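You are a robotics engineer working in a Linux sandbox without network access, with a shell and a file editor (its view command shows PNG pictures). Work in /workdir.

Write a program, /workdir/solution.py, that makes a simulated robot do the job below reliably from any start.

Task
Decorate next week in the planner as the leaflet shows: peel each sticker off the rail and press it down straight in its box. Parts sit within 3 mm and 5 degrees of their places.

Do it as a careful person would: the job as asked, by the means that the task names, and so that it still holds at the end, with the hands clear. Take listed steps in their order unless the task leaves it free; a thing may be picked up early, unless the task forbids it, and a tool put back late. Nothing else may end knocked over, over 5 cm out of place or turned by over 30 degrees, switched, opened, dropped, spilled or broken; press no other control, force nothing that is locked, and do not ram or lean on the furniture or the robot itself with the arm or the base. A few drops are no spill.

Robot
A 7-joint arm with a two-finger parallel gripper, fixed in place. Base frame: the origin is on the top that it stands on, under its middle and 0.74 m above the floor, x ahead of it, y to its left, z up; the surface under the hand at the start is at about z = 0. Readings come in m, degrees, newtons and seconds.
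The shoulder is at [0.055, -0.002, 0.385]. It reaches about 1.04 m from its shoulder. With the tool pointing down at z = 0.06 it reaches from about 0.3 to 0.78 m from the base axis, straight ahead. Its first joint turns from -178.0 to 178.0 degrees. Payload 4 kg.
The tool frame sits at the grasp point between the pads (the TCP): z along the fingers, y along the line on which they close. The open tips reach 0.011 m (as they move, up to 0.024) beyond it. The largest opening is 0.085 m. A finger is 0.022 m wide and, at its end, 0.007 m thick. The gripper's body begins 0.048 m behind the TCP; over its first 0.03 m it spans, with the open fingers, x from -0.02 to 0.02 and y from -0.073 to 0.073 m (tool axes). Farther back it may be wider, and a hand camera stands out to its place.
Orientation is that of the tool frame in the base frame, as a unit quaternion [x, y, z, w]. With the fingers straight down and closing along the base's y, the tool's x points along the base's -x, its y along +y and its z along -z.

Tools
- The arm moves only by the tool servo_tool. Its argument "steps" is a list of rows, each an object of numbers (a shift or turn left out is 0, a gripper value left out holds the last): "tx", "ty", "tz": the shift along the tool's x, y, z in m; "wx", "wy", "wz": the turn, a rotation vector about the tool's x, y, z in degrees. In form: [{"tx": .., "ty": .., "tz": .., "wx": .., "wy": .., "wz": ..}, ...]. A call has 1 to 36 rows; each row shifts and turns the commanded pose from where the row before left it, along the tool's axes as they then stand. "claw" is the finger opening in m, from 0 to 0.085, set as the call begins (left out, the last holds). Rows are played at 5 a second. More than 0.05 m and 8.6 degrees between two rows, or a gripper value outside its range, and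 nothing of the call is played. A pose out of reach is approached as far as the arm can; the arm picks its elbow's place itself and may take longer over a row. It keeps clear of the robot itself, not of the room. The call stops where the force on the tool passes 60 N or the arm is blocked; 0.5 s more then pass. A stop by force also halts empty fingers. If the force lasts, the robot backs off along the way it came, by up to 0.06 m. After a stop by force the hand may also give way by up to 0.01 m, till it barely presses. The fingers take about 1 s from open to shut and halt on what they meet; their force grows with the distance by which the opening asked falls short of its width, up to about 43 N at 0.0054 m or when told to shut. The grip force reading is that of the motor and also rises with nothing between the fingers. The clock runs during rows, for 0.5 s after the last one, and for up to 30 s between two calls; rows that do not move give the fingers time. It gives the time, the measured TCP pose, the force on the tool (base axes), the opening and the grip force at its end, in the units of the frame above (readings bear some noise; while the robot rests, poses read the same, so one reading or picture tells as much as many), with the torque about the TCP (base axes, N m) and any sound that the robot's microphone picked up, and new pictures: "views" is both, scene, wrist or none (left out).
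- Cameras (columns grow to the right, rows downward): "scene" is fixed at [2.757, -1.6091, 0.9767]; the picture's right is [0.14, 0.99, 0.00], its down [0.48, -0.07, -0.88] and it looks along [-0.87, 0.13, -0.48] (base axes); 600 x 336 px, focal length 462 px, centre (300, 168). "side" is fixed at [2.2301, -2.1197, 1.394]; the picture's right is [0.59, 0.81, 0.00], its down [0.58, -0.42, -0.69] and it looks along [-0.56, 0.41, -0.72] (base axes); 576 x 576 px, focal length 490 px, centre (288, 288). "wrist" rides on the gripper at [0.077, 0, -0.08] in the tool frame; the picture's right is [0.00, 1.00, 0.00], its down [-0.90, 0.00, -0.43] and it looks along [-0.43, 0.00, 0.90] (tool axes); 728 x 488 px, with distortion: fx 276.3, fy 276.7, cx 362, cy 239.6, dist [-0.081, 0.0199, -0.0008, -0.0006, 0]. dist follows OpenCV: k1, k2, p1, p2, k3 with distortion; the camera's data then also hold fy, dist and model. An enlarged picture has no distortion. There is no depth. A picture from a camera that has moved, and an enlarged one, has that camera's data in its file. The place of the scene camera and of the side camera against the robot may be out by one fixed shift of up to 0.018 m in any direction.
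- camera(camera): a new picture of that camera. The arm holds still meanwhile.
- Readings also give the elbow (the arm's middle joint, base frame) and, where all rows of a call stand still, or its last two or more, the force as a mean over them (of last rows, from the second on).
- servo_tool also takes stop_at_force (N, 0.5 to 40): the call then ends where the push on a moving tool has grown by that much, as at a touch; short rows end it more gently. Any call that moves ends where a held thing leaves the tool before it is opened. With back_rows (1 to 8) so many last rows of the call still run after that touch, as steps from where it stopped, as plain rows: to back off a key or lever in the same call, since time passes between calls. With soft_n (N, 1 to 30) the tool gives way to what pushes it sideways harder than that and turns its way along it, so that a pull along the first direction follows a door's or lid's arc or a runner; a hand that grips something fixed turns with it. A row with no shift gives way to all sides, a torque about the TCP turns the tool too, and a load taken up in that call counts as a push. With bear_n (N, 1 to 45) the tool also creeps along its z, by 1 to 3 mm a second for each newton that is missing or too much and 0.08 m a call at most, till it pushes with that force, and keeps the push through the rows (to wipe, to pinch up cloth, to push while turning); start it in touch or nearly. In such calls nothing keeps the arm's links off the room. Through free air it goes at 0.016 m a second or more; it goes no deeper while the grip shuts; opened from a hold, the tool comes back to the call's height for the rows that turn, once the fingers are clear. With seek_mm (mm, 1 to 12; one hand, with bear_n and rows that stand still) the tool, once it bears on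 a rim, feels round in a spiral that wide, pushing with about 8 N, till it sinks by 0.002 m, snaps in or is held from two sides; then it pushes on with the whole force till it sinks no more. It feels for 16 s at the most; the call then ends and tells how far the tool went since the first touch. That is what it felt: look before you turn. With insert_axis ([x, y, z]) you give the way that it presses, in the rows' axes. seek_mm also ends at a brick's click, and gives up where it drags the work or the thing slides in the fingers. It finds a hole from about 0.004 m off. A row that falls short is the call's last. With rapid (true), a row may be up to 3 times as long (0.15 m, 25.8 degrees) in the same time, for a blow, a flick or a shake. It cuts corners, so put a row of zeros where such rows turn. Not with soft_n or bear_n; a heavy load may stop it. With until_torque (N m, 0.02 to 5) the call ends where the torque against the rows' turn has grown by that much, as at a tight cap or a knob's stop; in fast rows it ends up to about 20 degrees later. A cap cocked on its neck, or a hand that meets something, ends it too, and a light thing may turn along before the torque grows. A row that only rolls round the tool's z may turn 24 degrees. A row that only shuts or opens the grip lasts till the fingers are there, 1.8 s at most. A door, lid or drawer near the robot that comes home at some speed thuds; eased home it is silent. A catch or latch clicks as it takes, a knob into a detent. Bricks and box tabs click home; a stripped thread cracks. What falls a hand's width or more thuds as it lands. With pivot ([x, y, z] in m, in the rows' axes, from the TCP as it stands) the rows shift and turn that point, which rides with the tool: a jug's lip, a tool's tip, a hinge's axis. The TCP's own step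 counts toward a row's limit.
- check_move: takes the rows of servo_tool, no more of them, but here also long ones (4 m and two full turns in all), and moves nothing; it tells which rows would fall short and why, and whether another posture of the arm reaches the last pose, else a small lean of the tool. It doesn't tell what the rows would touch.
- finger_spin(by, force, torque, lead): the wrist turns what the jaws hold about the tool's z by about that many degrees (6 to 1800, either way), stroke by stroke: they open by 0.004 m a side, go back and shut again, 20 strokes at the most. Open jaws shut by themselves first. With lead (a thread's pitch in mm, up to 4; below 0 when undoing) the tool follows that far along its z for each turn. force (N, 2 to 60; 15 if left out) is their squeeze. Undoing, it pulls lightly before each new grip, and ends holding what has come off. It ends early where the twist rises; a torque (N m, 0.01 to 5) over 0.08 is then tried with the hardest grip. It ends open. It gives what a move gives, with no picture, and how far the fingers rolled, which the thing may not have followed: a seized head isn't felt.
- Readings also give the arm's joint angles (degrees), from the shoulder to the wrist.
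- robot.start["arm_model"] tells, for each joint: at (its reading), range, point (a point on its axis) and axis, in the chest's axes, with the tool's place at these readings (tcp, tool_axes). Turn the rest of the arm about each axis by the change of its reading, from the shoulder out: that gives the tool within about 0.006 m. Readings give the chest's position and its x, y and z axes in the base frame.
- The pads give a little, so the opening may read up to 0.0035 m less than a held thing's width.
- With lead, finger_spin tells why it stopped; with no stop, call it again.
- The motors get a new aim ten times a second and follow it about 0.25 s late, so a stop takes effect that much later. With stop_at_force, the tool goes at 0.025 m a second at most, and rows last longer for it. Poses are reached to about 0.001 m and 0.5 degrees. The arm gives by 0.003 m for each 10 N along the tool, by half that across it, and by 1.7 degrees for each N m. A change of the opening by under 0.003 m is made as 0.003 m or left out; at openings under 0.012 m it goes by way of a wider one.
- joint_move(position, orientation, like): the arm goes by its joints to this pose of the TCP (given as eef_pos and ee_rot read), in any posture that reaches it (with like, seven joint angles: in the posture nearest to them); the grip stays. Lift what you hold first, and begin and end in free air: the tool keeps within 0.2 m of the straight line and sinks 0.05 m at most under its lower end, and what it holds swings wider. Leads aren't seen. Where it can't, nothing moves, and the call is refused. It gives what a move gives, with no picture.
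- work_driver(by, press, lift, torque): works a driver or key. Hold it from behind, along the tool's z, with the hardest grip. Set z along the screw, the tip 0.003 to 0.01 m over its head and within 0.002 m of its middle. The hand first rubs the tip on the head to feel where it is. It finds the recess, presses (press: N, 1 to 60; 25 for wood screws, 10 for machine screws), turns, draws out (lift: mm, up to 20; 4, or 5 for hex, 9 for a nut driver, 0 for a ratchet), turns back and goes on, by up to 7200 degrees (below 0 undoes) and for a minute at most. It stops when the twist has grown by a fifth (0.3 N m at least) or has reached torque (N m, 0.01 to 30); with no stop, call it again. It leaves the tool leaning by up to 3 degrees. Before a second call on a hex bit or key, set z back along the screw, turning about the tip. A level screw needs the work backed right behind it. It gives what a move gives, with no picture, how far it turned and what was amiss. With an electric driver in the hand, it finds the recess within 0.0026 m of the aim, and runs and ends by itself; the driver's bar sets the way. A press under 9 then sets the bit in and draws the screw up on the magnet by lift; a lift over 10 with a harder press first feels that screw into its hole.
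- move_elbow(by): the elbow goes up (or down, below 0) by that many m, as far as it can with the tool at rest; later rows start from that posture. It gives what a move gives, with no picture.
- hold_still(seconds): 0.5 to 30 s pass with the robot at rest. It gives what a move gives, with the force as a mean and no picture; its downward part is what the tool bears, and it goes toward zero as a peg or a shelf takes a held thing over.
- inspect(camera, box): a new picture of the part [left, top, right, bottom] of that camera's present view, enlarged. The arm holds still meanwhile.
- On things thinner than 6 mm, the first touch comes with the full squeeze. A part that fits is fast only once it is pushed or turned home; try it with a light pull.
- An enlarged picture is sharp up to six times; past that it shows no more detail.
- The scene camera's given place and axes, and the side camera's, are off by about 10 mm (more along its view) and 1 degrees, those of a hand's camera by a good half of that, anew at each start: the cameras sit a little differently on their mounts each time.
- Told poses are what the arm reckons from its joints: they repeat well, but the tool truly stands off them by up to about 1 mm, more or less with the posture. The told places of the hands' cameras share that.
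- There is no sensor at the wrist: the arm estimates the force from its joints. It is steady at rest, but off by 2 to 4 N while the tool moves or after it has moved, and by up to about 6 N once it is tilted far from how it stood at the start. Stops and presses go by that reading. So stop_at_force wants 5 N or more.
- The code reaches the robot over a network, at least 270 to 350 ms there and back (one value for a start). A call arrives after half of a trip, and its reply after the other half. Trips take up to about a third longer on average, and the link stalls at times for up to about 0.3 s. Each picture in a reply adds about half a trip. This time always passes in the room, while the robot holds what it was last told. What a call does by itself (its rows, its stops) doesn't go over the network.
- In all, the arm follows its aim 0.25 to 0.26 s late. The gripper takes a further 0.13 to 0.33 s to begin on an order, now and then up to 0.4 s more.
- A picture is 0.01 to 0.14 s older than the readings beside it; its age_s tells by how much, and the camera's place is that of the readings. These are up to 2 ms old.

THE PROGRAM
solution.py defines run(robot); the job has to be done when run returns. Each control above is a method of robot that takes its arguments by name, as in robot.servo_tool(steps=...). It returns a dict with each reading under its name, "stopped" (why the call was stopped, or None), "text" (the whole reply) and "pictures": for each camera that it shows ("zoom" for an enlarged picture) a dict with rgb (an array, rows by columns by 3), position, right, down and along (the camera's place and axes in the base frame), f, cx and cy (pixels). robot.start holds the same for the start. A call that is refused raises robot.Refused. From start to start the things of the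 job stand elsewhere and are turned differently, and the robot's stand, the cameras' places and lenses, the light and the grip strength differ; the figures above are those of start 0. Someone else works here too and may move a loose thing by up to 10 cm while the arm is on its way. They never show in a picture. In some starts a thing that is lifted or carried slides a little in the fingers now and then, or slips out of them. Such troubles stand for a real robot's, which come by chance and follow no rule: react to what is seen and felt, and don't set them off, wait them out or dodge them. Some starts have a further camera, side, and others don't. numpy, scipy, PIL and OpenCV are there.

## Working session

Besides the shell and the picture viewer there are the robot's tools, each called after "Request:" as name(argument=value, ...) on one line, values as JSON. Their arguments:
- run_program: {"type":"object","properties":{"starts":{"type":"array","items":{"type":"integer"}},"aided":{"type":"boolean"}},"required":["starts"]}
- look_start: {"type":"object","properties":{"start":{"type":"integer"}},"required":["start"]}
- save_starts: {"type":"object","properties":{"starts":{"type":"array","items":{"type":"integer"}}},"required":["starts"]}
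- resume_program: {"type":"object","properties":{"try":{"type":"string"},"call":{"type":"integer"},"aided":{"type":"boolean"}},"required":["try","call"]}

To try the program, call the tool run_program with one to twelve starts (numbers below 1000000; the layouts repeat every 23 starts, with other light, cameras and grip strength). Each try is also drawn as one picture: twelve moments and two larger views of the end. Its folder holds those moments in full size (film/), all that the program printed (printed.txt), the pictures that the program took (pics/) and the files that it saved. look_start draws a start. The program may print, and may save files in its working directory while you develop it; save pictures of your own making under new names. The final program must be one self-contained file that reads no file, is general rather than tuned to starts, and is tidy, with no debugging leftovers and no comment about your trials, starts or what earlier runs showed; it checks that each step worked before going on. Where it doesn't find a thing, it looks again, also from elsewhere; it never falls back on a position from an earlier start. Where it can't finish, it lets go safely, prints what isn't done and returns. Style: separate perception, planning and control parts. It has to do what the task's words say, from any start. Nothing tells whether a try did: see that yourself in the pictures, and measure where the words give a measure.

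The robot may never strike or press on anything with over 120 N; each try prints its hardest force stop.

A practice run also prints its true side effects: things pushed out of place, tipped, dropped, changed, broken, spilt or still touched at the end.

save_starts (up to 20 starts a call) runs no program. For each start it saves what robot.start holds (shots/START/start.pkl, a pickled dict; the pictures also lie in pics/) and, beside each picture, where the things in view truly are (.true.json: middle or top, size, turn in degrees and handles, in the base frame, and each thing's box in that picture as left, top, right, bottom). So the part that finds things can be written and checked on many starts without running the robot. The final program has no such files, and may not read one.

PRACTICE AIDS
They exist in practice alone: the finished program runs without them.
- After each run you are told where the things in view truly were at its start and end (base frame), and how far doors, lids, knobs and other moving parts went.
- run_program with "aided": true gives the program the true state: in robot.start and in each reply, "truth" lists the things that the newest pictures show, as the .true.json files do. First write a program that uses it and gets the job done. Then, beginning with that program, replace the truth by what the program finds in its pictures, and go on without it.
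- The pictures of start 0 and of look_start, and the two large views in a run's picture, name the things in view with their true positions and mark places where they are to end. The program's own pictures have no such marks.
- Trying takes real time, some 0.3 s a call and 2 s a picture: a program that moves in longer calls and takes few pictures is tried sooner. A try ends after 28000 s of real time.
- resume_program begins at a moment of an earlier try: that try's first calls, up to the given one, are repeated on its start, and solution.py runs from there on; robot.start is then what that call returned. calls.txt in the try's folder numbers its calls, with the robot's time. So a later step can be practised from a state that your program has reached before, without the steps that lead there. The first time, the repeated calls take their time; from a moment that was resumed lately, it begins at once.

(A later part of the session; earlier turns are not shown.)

```bash
cd /workdir; wc -l src/*; cat src/a_head.py src/b_things.py src/c_view.py
```

```text
   86 src/a_head.py
   78 src/b_things.py
   65 src/c_view.py
  216 src/d_search.py
  180 src/e_find.py
  156 src/f_arm.py
  190 src/g_plan.py
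  971 total
"""Decorate the planner as the leaflet shows.

The file has four parts: geometry and what is known of the things, perception (pictures to places),
planning (places to tool poses) and control (moves, checks and the job itself).
All lengths are in metres, all angles in degrees unless a name says otherwise.
"""
import itertools
from dataclasses import dataclass

import cv2
import numpy as np
from scipy.optimize import least_squares, linear_sum_assignment, minimize
from scipy.spatial.transform import Rotation


# ======================================================================================================
# Geometry
# ======================================================================================================

def frame(rotation, origin=(0.0, 0.0, 0.0)):
    pose = np.eye(4)
    pose[:3, :3] = rotation
    pose[:3, 3] = origin
    return pose


def shift(x=0.0, y=0.0, z=0.0):
    return frame(np.eye(3), (x, y, z))


def turn(axis, degrees):
    i, j = {"x": (1, 2), "y": (2, 0), "z": (0, 1)}[axis]
    cos, sin = np.cos(np.radians(degrees)), np.sin(np.radians(degrees))
    pose = np.eye(4)
    pose[i, i], pose[i, j], pose[j, i], pose[j, j] = cos, -sin, sin, cos
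    return pose


def level(x, y, z, yaw):
    return shift(x, y, z) @ turn("z", yaw)


def nudge(values):
    """A frame from a shift and a rotation vector (radians)."""
    return frame(Rotation.from_rotvec(values[3:6]).as_matrix(), values[:3])


def inverse(pose):
    return frame(pose[:3, :3].T, -pose[:3, :3].T @ pose[:3, 3])


def apply(pose, points):
    return np.asarray(points, float) @ pose[:3, :3].T + pose[:3, 3]


def yaw_of(pose):
    return float(np.degrees(np.arctan2(pose[1, 0], pose[0, 0])))


def apart(a, b):
    """Distance and angle between two frames."""
    angle = Rotation.from_matrix(a[:3, :3].T @ b[:3, :3]).magnitude()
    return float(np.linalg.norm(a[:3, 3] - b[:3, 3])), float(np.degrees(angle))


def between(a, b, share):
    rotation = Rotation.from_matrix(a[:3, :3].T @ b[:3, :3]).as_rotvec() * share
    return frame(a[:3, :3] @ Rotation.from_rotvec(rotation).as_matrix(), a[:3, 3] + (b[:3, 3] - a[:3, 3]) * share)


def subdivide(start, goals, step, angle):
    """Poses along straight lines through the goals, at most a step and an angle apart."""
    poses = []
    for goal in goals:
        distance, rotation = apart(start, goal)
        count = max(1, int(np.ceil(max(distance / step, rotation / angle))))
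        poses += [between(start, goal, (i + 1) / count) for i in range(count)]
        start = goal
    return poses


def plane_grid(half_x, half_y, pitch):
    """Points of the plane z = 0 around its origin, laid out as the pixels of an upright picture."""
    columns, rows = round(half_x / pitch), round(half_y / pitch)
    x, y = np.meshgrid(np.arange(-columns, columns + 1) * pitch, np.arange(rows, -rows - 1, -1) * pitch)
    return np.stack([x, y, np.zeros_like(x)], -1)


# ======================================================================================================
# What is known of the things
# ======================================================================================================

# The planner's frame lies on the open pages, at the middle of the spiral, with y toward the headings.
PAGE_HEIGHT = 0.020
PAGES_HALF = (0.187, 0.113)
SPIRAL_HALF_WIDTH, SPIRAL_RISE = 0.016, 0.018
MAT_HALF_LENGTH = 0.36
COLUMNS = (-0.1645, -0.1240, -0.0835, -0.0430, 0.0430, 0.0835, 0.1240, 0.1645)
HEADINGS = ("NOTES", "MON", "TUE", "WED", "THU", "FRI", "SAT", "SUN")
ROWS = (0.0643, 0.0103, -0.0437)
STRIP_ROW = -0.0899
TALL, WIDE, SMALL = (0.038, 0.048), (0.078, 0.032), (0.038, 0.032)

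# The rail's frame lies on its top, at the middle of its front edge.
RAIL_FROM_PLANNER = shift(0.0, 0.160, 0.059)
RAIL_HALF_LENGTH, RAIL_DEPTH = 0.345, 0.04

# The leaflet's frame lies on its face, at the middle of the pictured planner.
LEAFLET_LEAN, LEAFLET_MIDDLE_HEIGHT, LEAFLET_SCALE = 60.0, 0.128, 1.037

# The fingers' shut ends lie this far beyond the TCP.
TIP_REACH = 0.024
PAD_HALF_WIDTH = 0.011


@dataclass(frozen=True)
class Box:
    name: str
    x: float
    y: float
    size: tuple

    @property
    def place(self):
        return shift(self.x, self.y)

    @property
    def outline(self):
        """Half the width and height of the printed outline."""
        return self.size[0] / 2 + (0.00065 if self.size == WIDE else 0.0004), self.size[1] / 2 + 0.0003

    def covers(self, points, margin=0.0):
        return ((np.abs(points[..., 0] - self.x) < self.size[0] / 2 + margin)
                & (np.abs(points[..., 1] - self.y) < self.size[1] / 2 + margin))


@dataclass(eq=False)
class Sticker:
    size: tuple
    place: np.ndarray  # where it sits on the rail, in the planner's frame
    look: np.ndarray  # its face, with white paper as the measure of brightness
    box: Box = None
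    state: str = "on the rail"


BOXES = [Box(f"{heading} row {row + 1}", x, y, TALL)
         for heading, x in zip(HEADINGS, COLUMNS) for row, y in enumerate(ROWS)]
BOXES += [Box(f"{HEADINGS[i]}-{HEADINGS[i + 1]} strip", (COLUMNS[i] + COLUMNS[i + 1]) / 2, STRIP_ROW, WIDE) for i in (1, 4, 6)]
BOXES += [Box("WED strip", COLUMNS[3], STRIP_ROW, SMALL)]


def gripper_blocks(opening):
    """The gripper as convex blocks, each given by its corners in the tool frame."""
    g = opening / 2
    sections = [  # per block: (z, half size in x, inner y, outer y) at its two ends
        [(TIP_REACH, 0.011, g, g + 0.0068), (-0.014, 0.011, g, g + 0.0068)],
        [(0.020, 0.0075, g, g + 0.0125), (-0.022, 0.0135, g, g + 0.016)],
        [(-0.012, 0.0195, g, g + 0.012), (-0.070, 0.0195, 0.0, g / 3 + 0.022)],
        [(-0.018, 0.0135, g + 0.010, g + 0.031), (-0.066, 0.0135, 0.02, g / 2 + 0.064)],
    ]
    blocks = [np.array([(sx * half, side * y, z) for z, half, inner, outer in ends for sx in (-1, 1) for y in (inner, outer)])
              for ends in sections for side in (-1, 1)]
    blocks.append(np.array(list(itertools.product((-0.0195, 0.0195), (-0.064, 0.064), (-0.066, -0.09)))))
    return blocks


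# ======================================================================================================
# Perception
# ======================================================================================================

class Mount:
    """How the wrist camera truly sits against its told place."""

    def __init__(self):
        self.values = np.zeros(6)

    @property
    def error(self):
        return nudge(self.values)


class View:
    """A picture that can be read at points in space."""

    def __init__(self, picture, mount=None, tool=None, opening=0.0):
        self.rgb = np.asarray(picture["rgb"], np.float32)
        u, _, vt = np.linalg.svd(np.column_stack([picture["right"], picture["down"], picture["along"]]))
        self.told = frame(u @ vt, picture["position"])
        self.focal = np.array([picture["f"], picture.get("fy", picture["f"])], float)
        self.centre = np.array([picture["cx"], picture["cy"]], float)
        self.distortion = np.array(picture.get("dist", np.zeros(5)), float)
        self.mount = mount or Mount()
        self.tool = tool
        self.clear = self._clear_of_gripper(opening)

    @property
    def pose(self):
        return self.told @ self.mount.error

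    def pixels(self, points):
        local = apply(inverse(self.pose), points)
        depth = np.maximum(local[..., 2], 1e-3)
        x, y = np.clip(local[..., 0] / depth, -4, 4), np.clip(local[..., 1] / depth, -4, 4)
        k1, k2, p1, p2, k3 = self.distortion
        r2 = x * x + y * y
        gain = 1 + r2 * (k1 + r2 * (k2 + r2 * k3))
        bent = np.stack([x * gain + 2 * p1 * x * y + p2 * (r2 + 2 * x * x),
                         y * gain + p1 * (r2 + 2 * y * y) + 2 * p2 * x * y], -1)
        return np.where(local[..., 2:] > 1e-3, bent * self.focal + self.centre, -1e4)

    def read(self, points):
        """Colours at a 2D array of points, and whether the picture shows each point."""
        uv = self.pixels(points).astype(np.float32)
        return (cv2.remap(self.rgb, uv, None, cv2.INTER_LINEAR, borderMode=cv2.BORDER_REPLICATE),
                cv2.remap(self.clear, uv, None, cv2.INTER_NEAREST) > 0)

    def pixel_size(self, point):
        return float(np.linalg.norm(np.asarray(point) - self.pose[:3, 3]) / self.focal[0])

    def _clear_of_gripper(self, opening):
        hidden = np.zeros(self.rgb.shape[:2], np.uint8)
        if self.tool is not None:
            for block in gripper_blocks(opening):
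                hull = cv2.convexHull(np.round(self.pixels(apply(self.tool, block))).astype(np.int32))
                cv2.fillConvexPoly(hidden, hull, 1)
            margin = 2 * round(self.focal[0] * (0.012 if self.mount.values.any() else 0.05)) + 1
            hidden = cv2.dilate(hidden, np.ones((margin, margin), np.uint8))
        hidden[:2], hidden[-2:], hidden[:, :2], hidden[:, -2:] = 1, 1, 1, 1
        return 1 - hidden
```

```bash
cd /workdir; cat src/d_search.py src/e_find.py
```

```text
def tone(rgb, pitch=None):
    """Log brightness and two log colour ratios: a change of light or colour cast only adds to them."""
    r, g, b = np.moveaxis(np.log(np.asarray(rgb, np.float32) + 12), -1, 0)
    return np.stack([(r + g + b) / 7.5, r - g, b - (r + g) / 2], -1)


def ink(rgb, pitch):
    """How much darker each pixel is than the paper around it, up to the darkness of a printed line."""
    grey = rgb.mean(-1)
    size = 2 * round(0.004 / pitch) + 1
    paper = cv2.morphologyEx(grey, cv2.MORPH_CLOSE, np.ones((size, size), np.uint8))
    return cv2.GaussianBlur(np.minimum(1 - grey / (paper + 1), 0.35), (0, 0), 1.0)[..., None]


class Pattern:
    """The expected look of a flat thing, to be searched for in a view."""

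    def __init__(self, rgb, mask, pitch, describe):
        self.pitch, self.describe = pitch, describe
        self.features = describe(rgb.astype(np.float32), pitch)
        self.mask = mask.astype(np.float32)
        self.half = (np.array(mask.shape[::-1]) - 1) / 2 * pitch

    def scores(self, rgb, shown, least_share):
        """Normalised correlation at every offset, over the pixels that the view shows."""
        def slide(a, b):
            return cv2.matchTemplate(a, b, cv2.TM_CCORR)

        shown = shown.astype(np.float32)
        count = np.maximum(slide(shown, self.mask), 1)
        product = power = own_power = 0
        for seen, own in zip(np.moveaxis(self.describe(rgb, self.pitch), -1, 0), np.moveaxis(self.features, -1, 0)):
            seen, own = seen - seen.mean(), own - own.mean()
            seen_sum, own_sum = slide(seen * shown, self.mask), slide(shown, own * self.mask)
            product = product + slide(seen * shown, own * self.mask) - seen_sum * own_sum / count
            power = power + slide(seen * seen * shown, self.mask) - seen_sum ** 2 / count
            own_power = own_power + slide(shown, own * own * self.mask) - own_sum ** 2 / count
        share = count / self.mask.sum()
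        score = product / np.sqrt(np.maximum(power, 0.1 * own_power).clip(1e-6) * own_power.clip(1e-6))
        return np.where(share >= least_share, score * share ** 0.2, -1)

    def find(self, view, planes, reach, least_share=0.5):
        """The best (score, frame) within a reach (x, y) of the origins of the given planes."""
        grid = plane_grid(self.half[0] + reach[0], self.half[1] + reach[1], self.pitch)
        best = (-1.0, planes[0])
        for plane in planes:
            scores = self.scores(*view.read(apply(plane, grid)), least_share)
            row, column = np.unravel_index(np.argmax(scores), scores.shape)
            if scores[row, column] > best[0]:
                x, y = column - (scores.shape[1] - 1) / 2, (scores.shape[0] - 1) / 2 - row
                best = (float(scores[row, column]), plane @ shift(x * self.pitch, y * self.pitch))
        return best


def turned(pose, yaws):
    return [pose @ turn("z", yaw) for yaw in yaws]


class Print:
    """The printed lines of the planner's pages."""

    PITCH, HALF = 0.0001, (0.2, 0.12)
    PAPER, LINE, BAND = (220, 220, 220), (105, 110, 120), (85, 100, 150)

    def __init__(self):
        columns, rows = (2 * round(half / self.PITCH) + 1 for half in self.HALF)
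        sheet = np.full((rows, columns, 3), self.PAPER, np.uint8)
        for box in BOXES:
            w, h = box.outline
            cv2.rectangle(sheet, self._pixel(box.x - w, box.y + h), self._pixel(box.x + w, box.y - h), self.LINE, 4)
            if box.size == TALL:
                cv2.rectangle(sheet, self._pixel(box.x - w, box.y + h + 0.0023),
                              self._pixel(box.x + w, box.y + h + 0.0007), self.BAND, -1)
        self.levels = [sheet]
        for _ in range(5):
            self.levels.append(cv2.pyrDown(self.levels[-1]))

    def _pixel(self, x, y):
        return round((x + self.HALF[0]) / self.PITCH), round((self.HALF[1] - y) / self.PITCH)

    def read(self, points, blur):
        """Colours at a 2D array of page points, as blurred as pixels of that size show them."""
        index = int(np.clip(round(np.log2(blur / self.PITCH)), 0, len(self.levels) - 1))
        uv = (points[..., :2] * (1, -1) + self.HALF) / (self.PITCH * 2 ** index)
        return cv2.remap(self.levels[index], uv.astype(np.float32), None, cv2.INTER_LINEAR,
                         borderMode=cv2.BORDER_REPLICATE).astype(np.float32)


PRINT = Print()


def on_pages(points):
    x, y = np.abs(points[..., 0]), np.abs(points[..., 1])
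    return (x > SPIRAL_HALF_WIDTH) & (x < PAGES_HALF[0]) & (y < PAGES_HALF[1])


def covered(points, boxes, margin):
    hidden = np.zeros(points.shape[:-1], bool)
    for box in boxes:
        hidden |= box.covers(points, margin)
    return hidden


def mat_pattern(pitch):
    """White pages between two ends of a green mat."""
    grid = plane_grid(MAT_HALF_LENGTH - 0.03, PAGES_HALF[1] - 0.01, pitch)
    rgb = np.where(on_pages(grid)[..., None], (200, 203, 206), (50, 85, 75))
    return Pattern(cv2.GaussianBlur(rgb.astype(np.float32), (0, 0), 0.8), np.ones(grid.shape[:2]), pitch, tone)


def grid_pattern(filled, pitch=0.0015):
    """The boxes of the pages, but for those that hold a sticker."""
    grid = plane_grid(PAGES_HALF[0], PAGES_HALF[1], pitch)
    x, y = np.abs(grid[..., 0]), grid[..., 1]
    mask = (x > 0.022) & (x < 0.18) & (y > -0.108) & (y < 0.092)
    return Pattern(PRINT.read(grid, pitch), mask & ~covered(grid, filled, 0.003), pitch, ink)


@dataclass
class LineMarks:
    """Where a view shows printed lines: rays from the camera, and the lines that they should meet."""
    told: np.ndarray
    rays: np.ndarray
    points: np.ndarray
    normals: np.ndarray
    spread: np.ndarray

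    def misses(self, page, mount_error):
        camera = inverse(page) @ self.told @ mount_error
        directions = self.rays @ camera[:3, :3].T
        hits = camera[:3, 3] - directions * (camera[2, 3] / directions[:, 2])[:, None]
        return ((hits - self.points) * self.normals).sum(1)

    def both_ways(self):
        """How many marks there are on the scarcer of the two line directions."""
        upright = int((np.abs(self.normals[:, 0]) > 0.5).sum())
        return min(upright, len(self.normals) - upright)


def line_probes():
    """Middles and normals of short pieces of the boxes' left, right and upper lines."""
    probes = set()
    for box in BOXES:
        w, h = box.outline
        for side, share in itertools.product((-1, 1), (-0.45, 0.45)):
            probes.add((round(box.x + side * (w + 0.00085), 5), round(box.y + share * h, 4), 1, 0))
        for x in np.arange(-w + 0.01, w, 0.0195):
            probes.add((round(box.x + x, 4), round(box.y + h, 4), 0, 1))
            if box.size != TALL:
                probes.add((round(box.x + x, 4), round(box.y - h, 4), 0, 1))
    probes = np.array(sorted(probes))
    zeros = np.zeros((len(probes), 1))
    return np.hstack([probes[:, :2], zeros]), np.hstack([probes[:, 2:], zeros])


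def mark_lines(view, page, filled, reach):
    """Find each printed line within a reach of where the page's frame puts it."""
    step, half_width = 0.0002, 18
    points, normals = line_probes()
    slack = round(reach / step)
    across = np.arange(-half_width - slack, half_width + slack + 1) * step
    tangents = normals[:, [1, 0, 2]]
    spots = (points[:, None, None] + normals[:, None, None] * across[None, None, :, None]
             + tangents[:, None, None] * np.linspace(-0.006, 0.006, 9)[None, :, None, None])
    flat = spots.reshape(-1, len(across), 3)
    colours, shown = view.read(apply(page, flat))
    shown = (shown & ~covered(flat, filled, 0.0003)).reshape(len(points), -1).all(1)
    profiles = np.log(colours.mean(-1) + 5).reshape(spots.shape[:3]).mean(1)
    slope = np.linspace(-1, 1, 2 * half_width + 1)
    slope /= np.linalg.norm(slope)

    def detrend(rows):
        rows = rows - rows.mean(-1, keepdims=True)
        return rows - (rows @ slope)[..., None] * slope

    kept, offsets, spread = [], [], []
    for i in np.flatnonzero(shown):
        pixel = view.pixel_size(apply(page, points[i]))
        own = PRINT.read(spots[i, 4:5], pixel * 0.7).mean(-1)
        own = detrend(np.log(cv2.GaussianBlur(own, (0, 0), 0.4 * pixel / step)[0, slack:len(across) - slack] + 5))
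        windows = detrend(np.lib.stride_tricks.sliding_window_view(profiles[i], len(own)))
        gains = windows @ own / (own @ own)
        scores = gains * np.linalg.norm(own) / (np.linalg.norm(windows, axis=1) + 1e-6)
        k = int(np.argmax(np.where((gains > 0.3) & (gains < 2.5), scores * np.minimum(gains, 1), -1)))
        if 0 < k < len(scores) - 1 and scores[k] > 0.8 and 0.3 < gains[k] < 2.5:
            kept.append(i)
            offsets.append((peak_of(gains, k) - slack) * step)
            spread.append(0.0001 + 0.15 * pixel)
    found = apply(inverse(view.pose) @ page, points[kept] + normals[kept] * np.array(offsets)[:, None])
    return LineMarks(view.told, found, points[kept], normals[kept], np.array(spread))


def peak_of(values, index):
    """The place, finer than one sample, of the peak at or beside an index."""
    index = int(np.clip(index - 1 + np.argmax(values[index - 1:index + 2]), 1, len(values) - 2))
    before, middle, after = values[index - 1:index + 2]
    return index + float(np.clip((after - before) / (2 * max(2 * middle - before - after, 1e-9)), -1, 1))


def fit_page(view, page, filled, reaches=(0.004, 0.0015)):
    """The page's frame as this view shows it and the marks used, or (None, None) with too few lines."""
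    marks = None
    for reach in reaches:
        marks = mark_lines(view, page, filled, reach)
        if marks.both_ways() < 4:
            return None, None

        def misfit(values):
            misses = marks.misses(page @ nudge(values), view.mount.error) / marks.spread
            return np.r_[misses, values[2:5] / (0.001, 0.003, 0.003)]

        fit = least_squares(misfit, np.zeros(6), loss="soft_l1", x_scale=0.001)
        page = page @ nudge(fit.x)
    return (page, marks) if np.median(np.abs(fit.fun[:-3])) < 2 else (None, None)


def guess_planner(view, around, reach):
    """(score, frame) of the likeliest planner on its mat; the frame may be half a turn out."""
    return mat_pattern(0.012).find(view, turned(shift(*around, PAGE_HEIGHT), range(0, 180, 6)), (reach, reach), 0.4)


def find_planner(view, guess, filled, reach=0.05, yaws=range(-6, 7)):
    """The planner's frame near a guess, with the marks that show it, or (None, None)."""
    score, page = grid_pattern(filled).find(view, turned(guess, yaws), (reach, reach), 0.2)
    return fit_page(view, page, filled) if score > 0.55 else (None, None)


def calibrate(all_marks, page):
    """The mount's error and the planner's frame that best explain several views, and the misfit in metres."""
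    def unpack(values):
        own = [nudge(part) for part in values[10:].reshape(-1, 6)]
        return nudge(values[:6]), level(*values[6:10]), own

    def misfit(values):
        error, planner, own = unpack(values)
        misses = [marks.misses(planner @ drift, error) / marks.spread for marks, drift in zip(all_marks, own)]
        drifts = values[10:].reshape(-1, 6) / ([0.0004] * 3 + [0.001] * 3)
        priors = [values[:6] / ([0.005] * 3 + [0.01] * 3), [(values[8] - PAGE_HEIGHT) / 0.0006], drifts.ravel()]
        return np.concatenate(misses + priors)

    start = np.r_[np.zeros(6), page[:2, 3], PAGE_HEIGHT, yaw_of(page), np.zeros(6 * len(all_marks))]
    scale = np.where(np.arange(len(start)) == 9, 0.1, 0.001)
    fit = least_squares(misfit, least_squares(misfit, start, x_scale=scale).x, x_scale=scale, loss="soft_l1")
    return fit.x[:6], unpack(fit.x)[1], float(np.abs(fit.x[10:].reshape(-1, 6)[:, :3]).max())


LOOK_PITCH, LOOK_WHITE = 0.00025, 200.0


def read_face(view, place, size, white):
    """A sticker's face in the view, scaled so that the given white reads as LOOK_WHITE."""
    rgb, shown = view.read(apply(place, plane_grid(size[0] / 2, size[1] / 2, LOOK_PITCH)))
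    return rgb * (LOOK_WHITE / white), bool(shown.all())


def rail_white(view, place, rail):
    """The colour of the bare rail behind a sticker."""
    x = (inverse(rail) @ place)[0, 3]
    rgb, _ = view.read(apply(rail @ shift(x, RAIL_DEPTH - 0.006), plane_grid(0.015, 0.001, 0.001)))
    return np.maximum(np.median(rgb, (0, 1)), 1)


def fit_outline(view, guess, size, reach):
    """The frame near a guess at which a rectangle of this size lies best on colour edges."""
    def best(planes, reach, pitch):
        w, h = round(size[0] / 2 / pitch), round(size[1] / 2 / pitch)
        upright, across = np.zeros((2, 2 * h + 1, 2 * w + 1), np.float32)
        upright[:, [0, -1]], across[[0, -1]] = 1, 1
        grid, found = plane_grid(size[0] / 2 + reach, size[1] / 2 + reach, pitch), []
        for plane in planes:
            rgb, shown = view.read(apply(plane, grid))
            rise, run = (np.sqrt(np.linalg.norm(part, axis=-1)) * shown
                         for part in np.gradient(cv2.GaussianBlur(tone(rgb), (0, 0), 1.0), axis=(0, 1)))
            scores = (cv2.matchTemplate(run.astype(np.float32), upright, cv2.TM_CCORR)
                      + cv2.matchTemplate(rise.astype(np.float32), across, cv2.TM_CCORR))
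            row, column = np.unravel_index(np.argmax(scores), scores.shape)
            x, y = column - (scores.shape[1] - 1) / 2, (scores.shape[0] - 1) / 2 - row
            found.append((scores[row, column], plane @ shift(x * pitch, y * pitch)))
        return max(found, key=lambda item: item[0])[1]

    rough = best(turned(guess, np.arange(-6, 6.1, 1.5)), reach, 0.0005)
    return best(turned(rough, np.arange(-1.2, 1.3, 0.3)), 0.001, 0.0002)


def find_stickers(view, page):
    """The stickers on the part of the rail that the view shows, and that part as (from x, to x)."""
    rail = page @ RAIL_FROM_PLANNER
    strip = plane_grid(RAIL_HALF_LENGTH - 0.005, 0.002, 0.001)
    xs = strip[0, :, 0]
    front, front_shown = view.read(apply(rail @ shift(0, 0.010), strip))
    back, back_shown = view.read(apply(rail @ shift(0, RAIL_DEPTH - 0.006), strip))
    shown = (front_shown & back_shown & view.read(apply(rail @ shift(0, -0.022), strip))[1]).all(0)
    bare = cv2.blur(tone(back), (15, 5)).mean(0)
    taken = (np.linalg.norm(tone(front) - bare, axis=-1).mean(0) > 0.14) & shown
    taken = cv2.morphologyEx(np.pad(taken, 9).astype(np.uint8), cv2.MORPH_CLOSE, np.ones(9, np.uint8)).ravel()
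    stickers = []
    for first, last in np.flatnonzero(np.diff(taken)).reshape(-1, 2) - 8:
        size = min((TALL, WIDE), key=lambda size: abs(size[0] - (last - first) * 0.001))
        if abs(size[0] - (last - first) * 0.001) > 0.009 or not shown[max(first - 3, 0):last + 3].all():
            continue
        place = fit_outline(view, rail @ shift(xs[first:last].mean(), 0.003), size, 0.006)
        look, whole = read_face(view, place, size, rail_white(view, place, rail))
        if whole:
            stickers.append(Sticker(size, inverse(page) @ place, look))
    return stickers, xs[shown]


def find_on_rail(view, page, sticker):
    """The sticker's frame and face near its known place on the rail, or (None, None)."""
    place = fit_outline(view, page @ sticker.place, sticker.size, 0.006)
    look, whole = read_face(view, place, sticker.size, rail_white(view, place, page @ RAIL_FROM_PLANNER))
    return (place, look) if whole and colour_gap(look, sticker.look) < 0.2 else (None, None)


def find_on_page(view, guess, sticker, reach, flat=None):
    """(score, frame) of a sticker that lies on white paper; flat(points) tells the part to go by."""
    margin = 16
    rgb = np.pad(sticker.look, ((margin, margin), (margin, margin), (0, 0)), constant_values=LOOK_WHITE)
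    blur = 0.5 * view.pixel_size(guess[:3, 3]) / LOOK_PITCH
    rgb = cv2.GaussianBlur(rgb.astype(np.float32), (0, 0), max(blur, 0.7))
    points = plane_grid(sticker.size[0] / 2 + margin * LOOK_PITCH, sticker.size[1] / 2 + margin * LOOK_PITCH, LOOK_PITCH)
    mask = np.ones(points.shape[:2], bool) if flat is None else flat(points)
    coarse = Pattern(cv2.GaussianBlur(rgb, (0, 0), 1.5)[::4, ::4], mask[::4, ::4], 4 * LOOK_PITCH, tone)
    _, place = coarse.find(view, turned(guess, range(-12, 13, 2)), (reach, reach))
    return Pattern(rgb, mask, LOOK_PITCH, tone).find(view, turned(place, np.arange(-2, 2.1, 0.4)), (0.0015, 0.0015))


def colour_gap(a, b):
    """How unlike two faces are in colour and in coarse design."""
    def coarse(look):
        return tone(cv2.resize(look[8:-8, 8:-8], (3, 3), interpolation=cv2.INTER_AREA))

    return float(np.linalg.norm(coarse(a) - coarse(b), axis=-1).mean())


def leaflet_pattern(pitch):
    """The pictured planner's mauve cover around its two white pages."""
    fine = plane_grid(0.205, 0.135, pitch)
    points = fine / LEAFLET_SCALE
    x, y = np.abs(points[..., 0]), np.abs(points[..., 1])
    rgb = np.full(fine.shape, (178, 178, 172), np.float32)
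    rgb[(x < 0.1915) & (y < 0.12)] = (160, 122, 138)
    rgb[(x > 0.009) & (x < PAGES_HALF[0]) & (y < PAGES_HALF[1])] = (180, 186, 194)
    mask = (x < 0.022) | (x > 0.185) | (y > 0.107) | (points[..., 1] > 0.09)
    return Pattern(cv2.GaussianBlur(rgb, (0, 0), 0.6), mask, pitch, tone)


def find_leaflet(view, page):
    """The frame of the likeliest leaflet behind the rail, and its score."""
    def leaning(foot, yaws, depths):
        return [foot @ turn("z", yaw) @ shift(0, depth) @ turn("x", LEAFLET_LEAN) for yaw in yaws for depth in depths]

    face = level(*apply(page, (0, 0.38, 0))[:2], 0, yaw_of(page))
    stages = [(0.007, np.arange(-40, 41, 8), np.arange(-0.2, 0.23, 0.025), (0.3, 0.014)),
              (0.004, np.arange(-9, 10, 3), np.arange(-0.032, 0.033, 0.008), (0.024, 0.008)),
              (0.002, np.arange(-2, 3), np.arange(-0.008, 0.009, 0.004), (0.008, 0.004))]
    for pitch, yaws, depths, reach in stages:
        foot = level(*face[:2, 3], LEAFLET_MIDDLE_HEIGHT, yaw_of(face))
        score, face = leaflet_pattern(pitch).find(view, leaning(foot, yaws, depths), reach, 0.55)
    return face, score


def read_leaflet(view, face):
    """The faces that the leaflet shows, by box, or None if the view misses part of it."""
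    face = face @ np.diag([LEAFLET_SCALE, LEAFLET_SCALE, 1, 1])
    looks = {}
    for box in BOXES:
        looks[box], whole = read_face(view, face @ box.place, box.size, LOOK_WHITE)
        if not whole:
            return None
    means = {box: look[16:-16, 16:-16].mean((0, 1)) for box, look in looks.items()}
    usual = tone(np.median(list(means.values()), 0))
    empty = [box for box in BOXES if np.linalg.norm(tone(means[box]) - usual) < 0.2]
    if not empty:
        return None
    pictured = {}
    for box in BOXES:
        if box not in empty:
            nearest = sorted(empty, key=lambda other: np.hypot(other.x - box.x, other.y - box.y))[:3]
            pictured[box] = looks[box] * (LOOK_WHITE / np.mean([means[other] for other in nearest], 0))
    return pictured


def assign_boxes(stickers, pictured):
    """Give each sticker the box in which the leaflet shows it; return the boxes left without one."""
    boxes = list(pictured)
    gaps = np.array([[colour_gap(sticker.look, pictured[box]) if sticker.size == box.size else 9.0 for box in boxes]
                     for sticker in stickers]).reshape(len(stickers), len(boxes))
    for sticker in stickers:
        sticker.box = None
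    for i, j in zip(*linear_sum_assignment(gaps)):
        if gaps[i, j] < 0.5:
            stickers[i].box = boxes[j]
    return [box for box in boxes if all(sticker.box != box for sticker in stickers)], gaps
```

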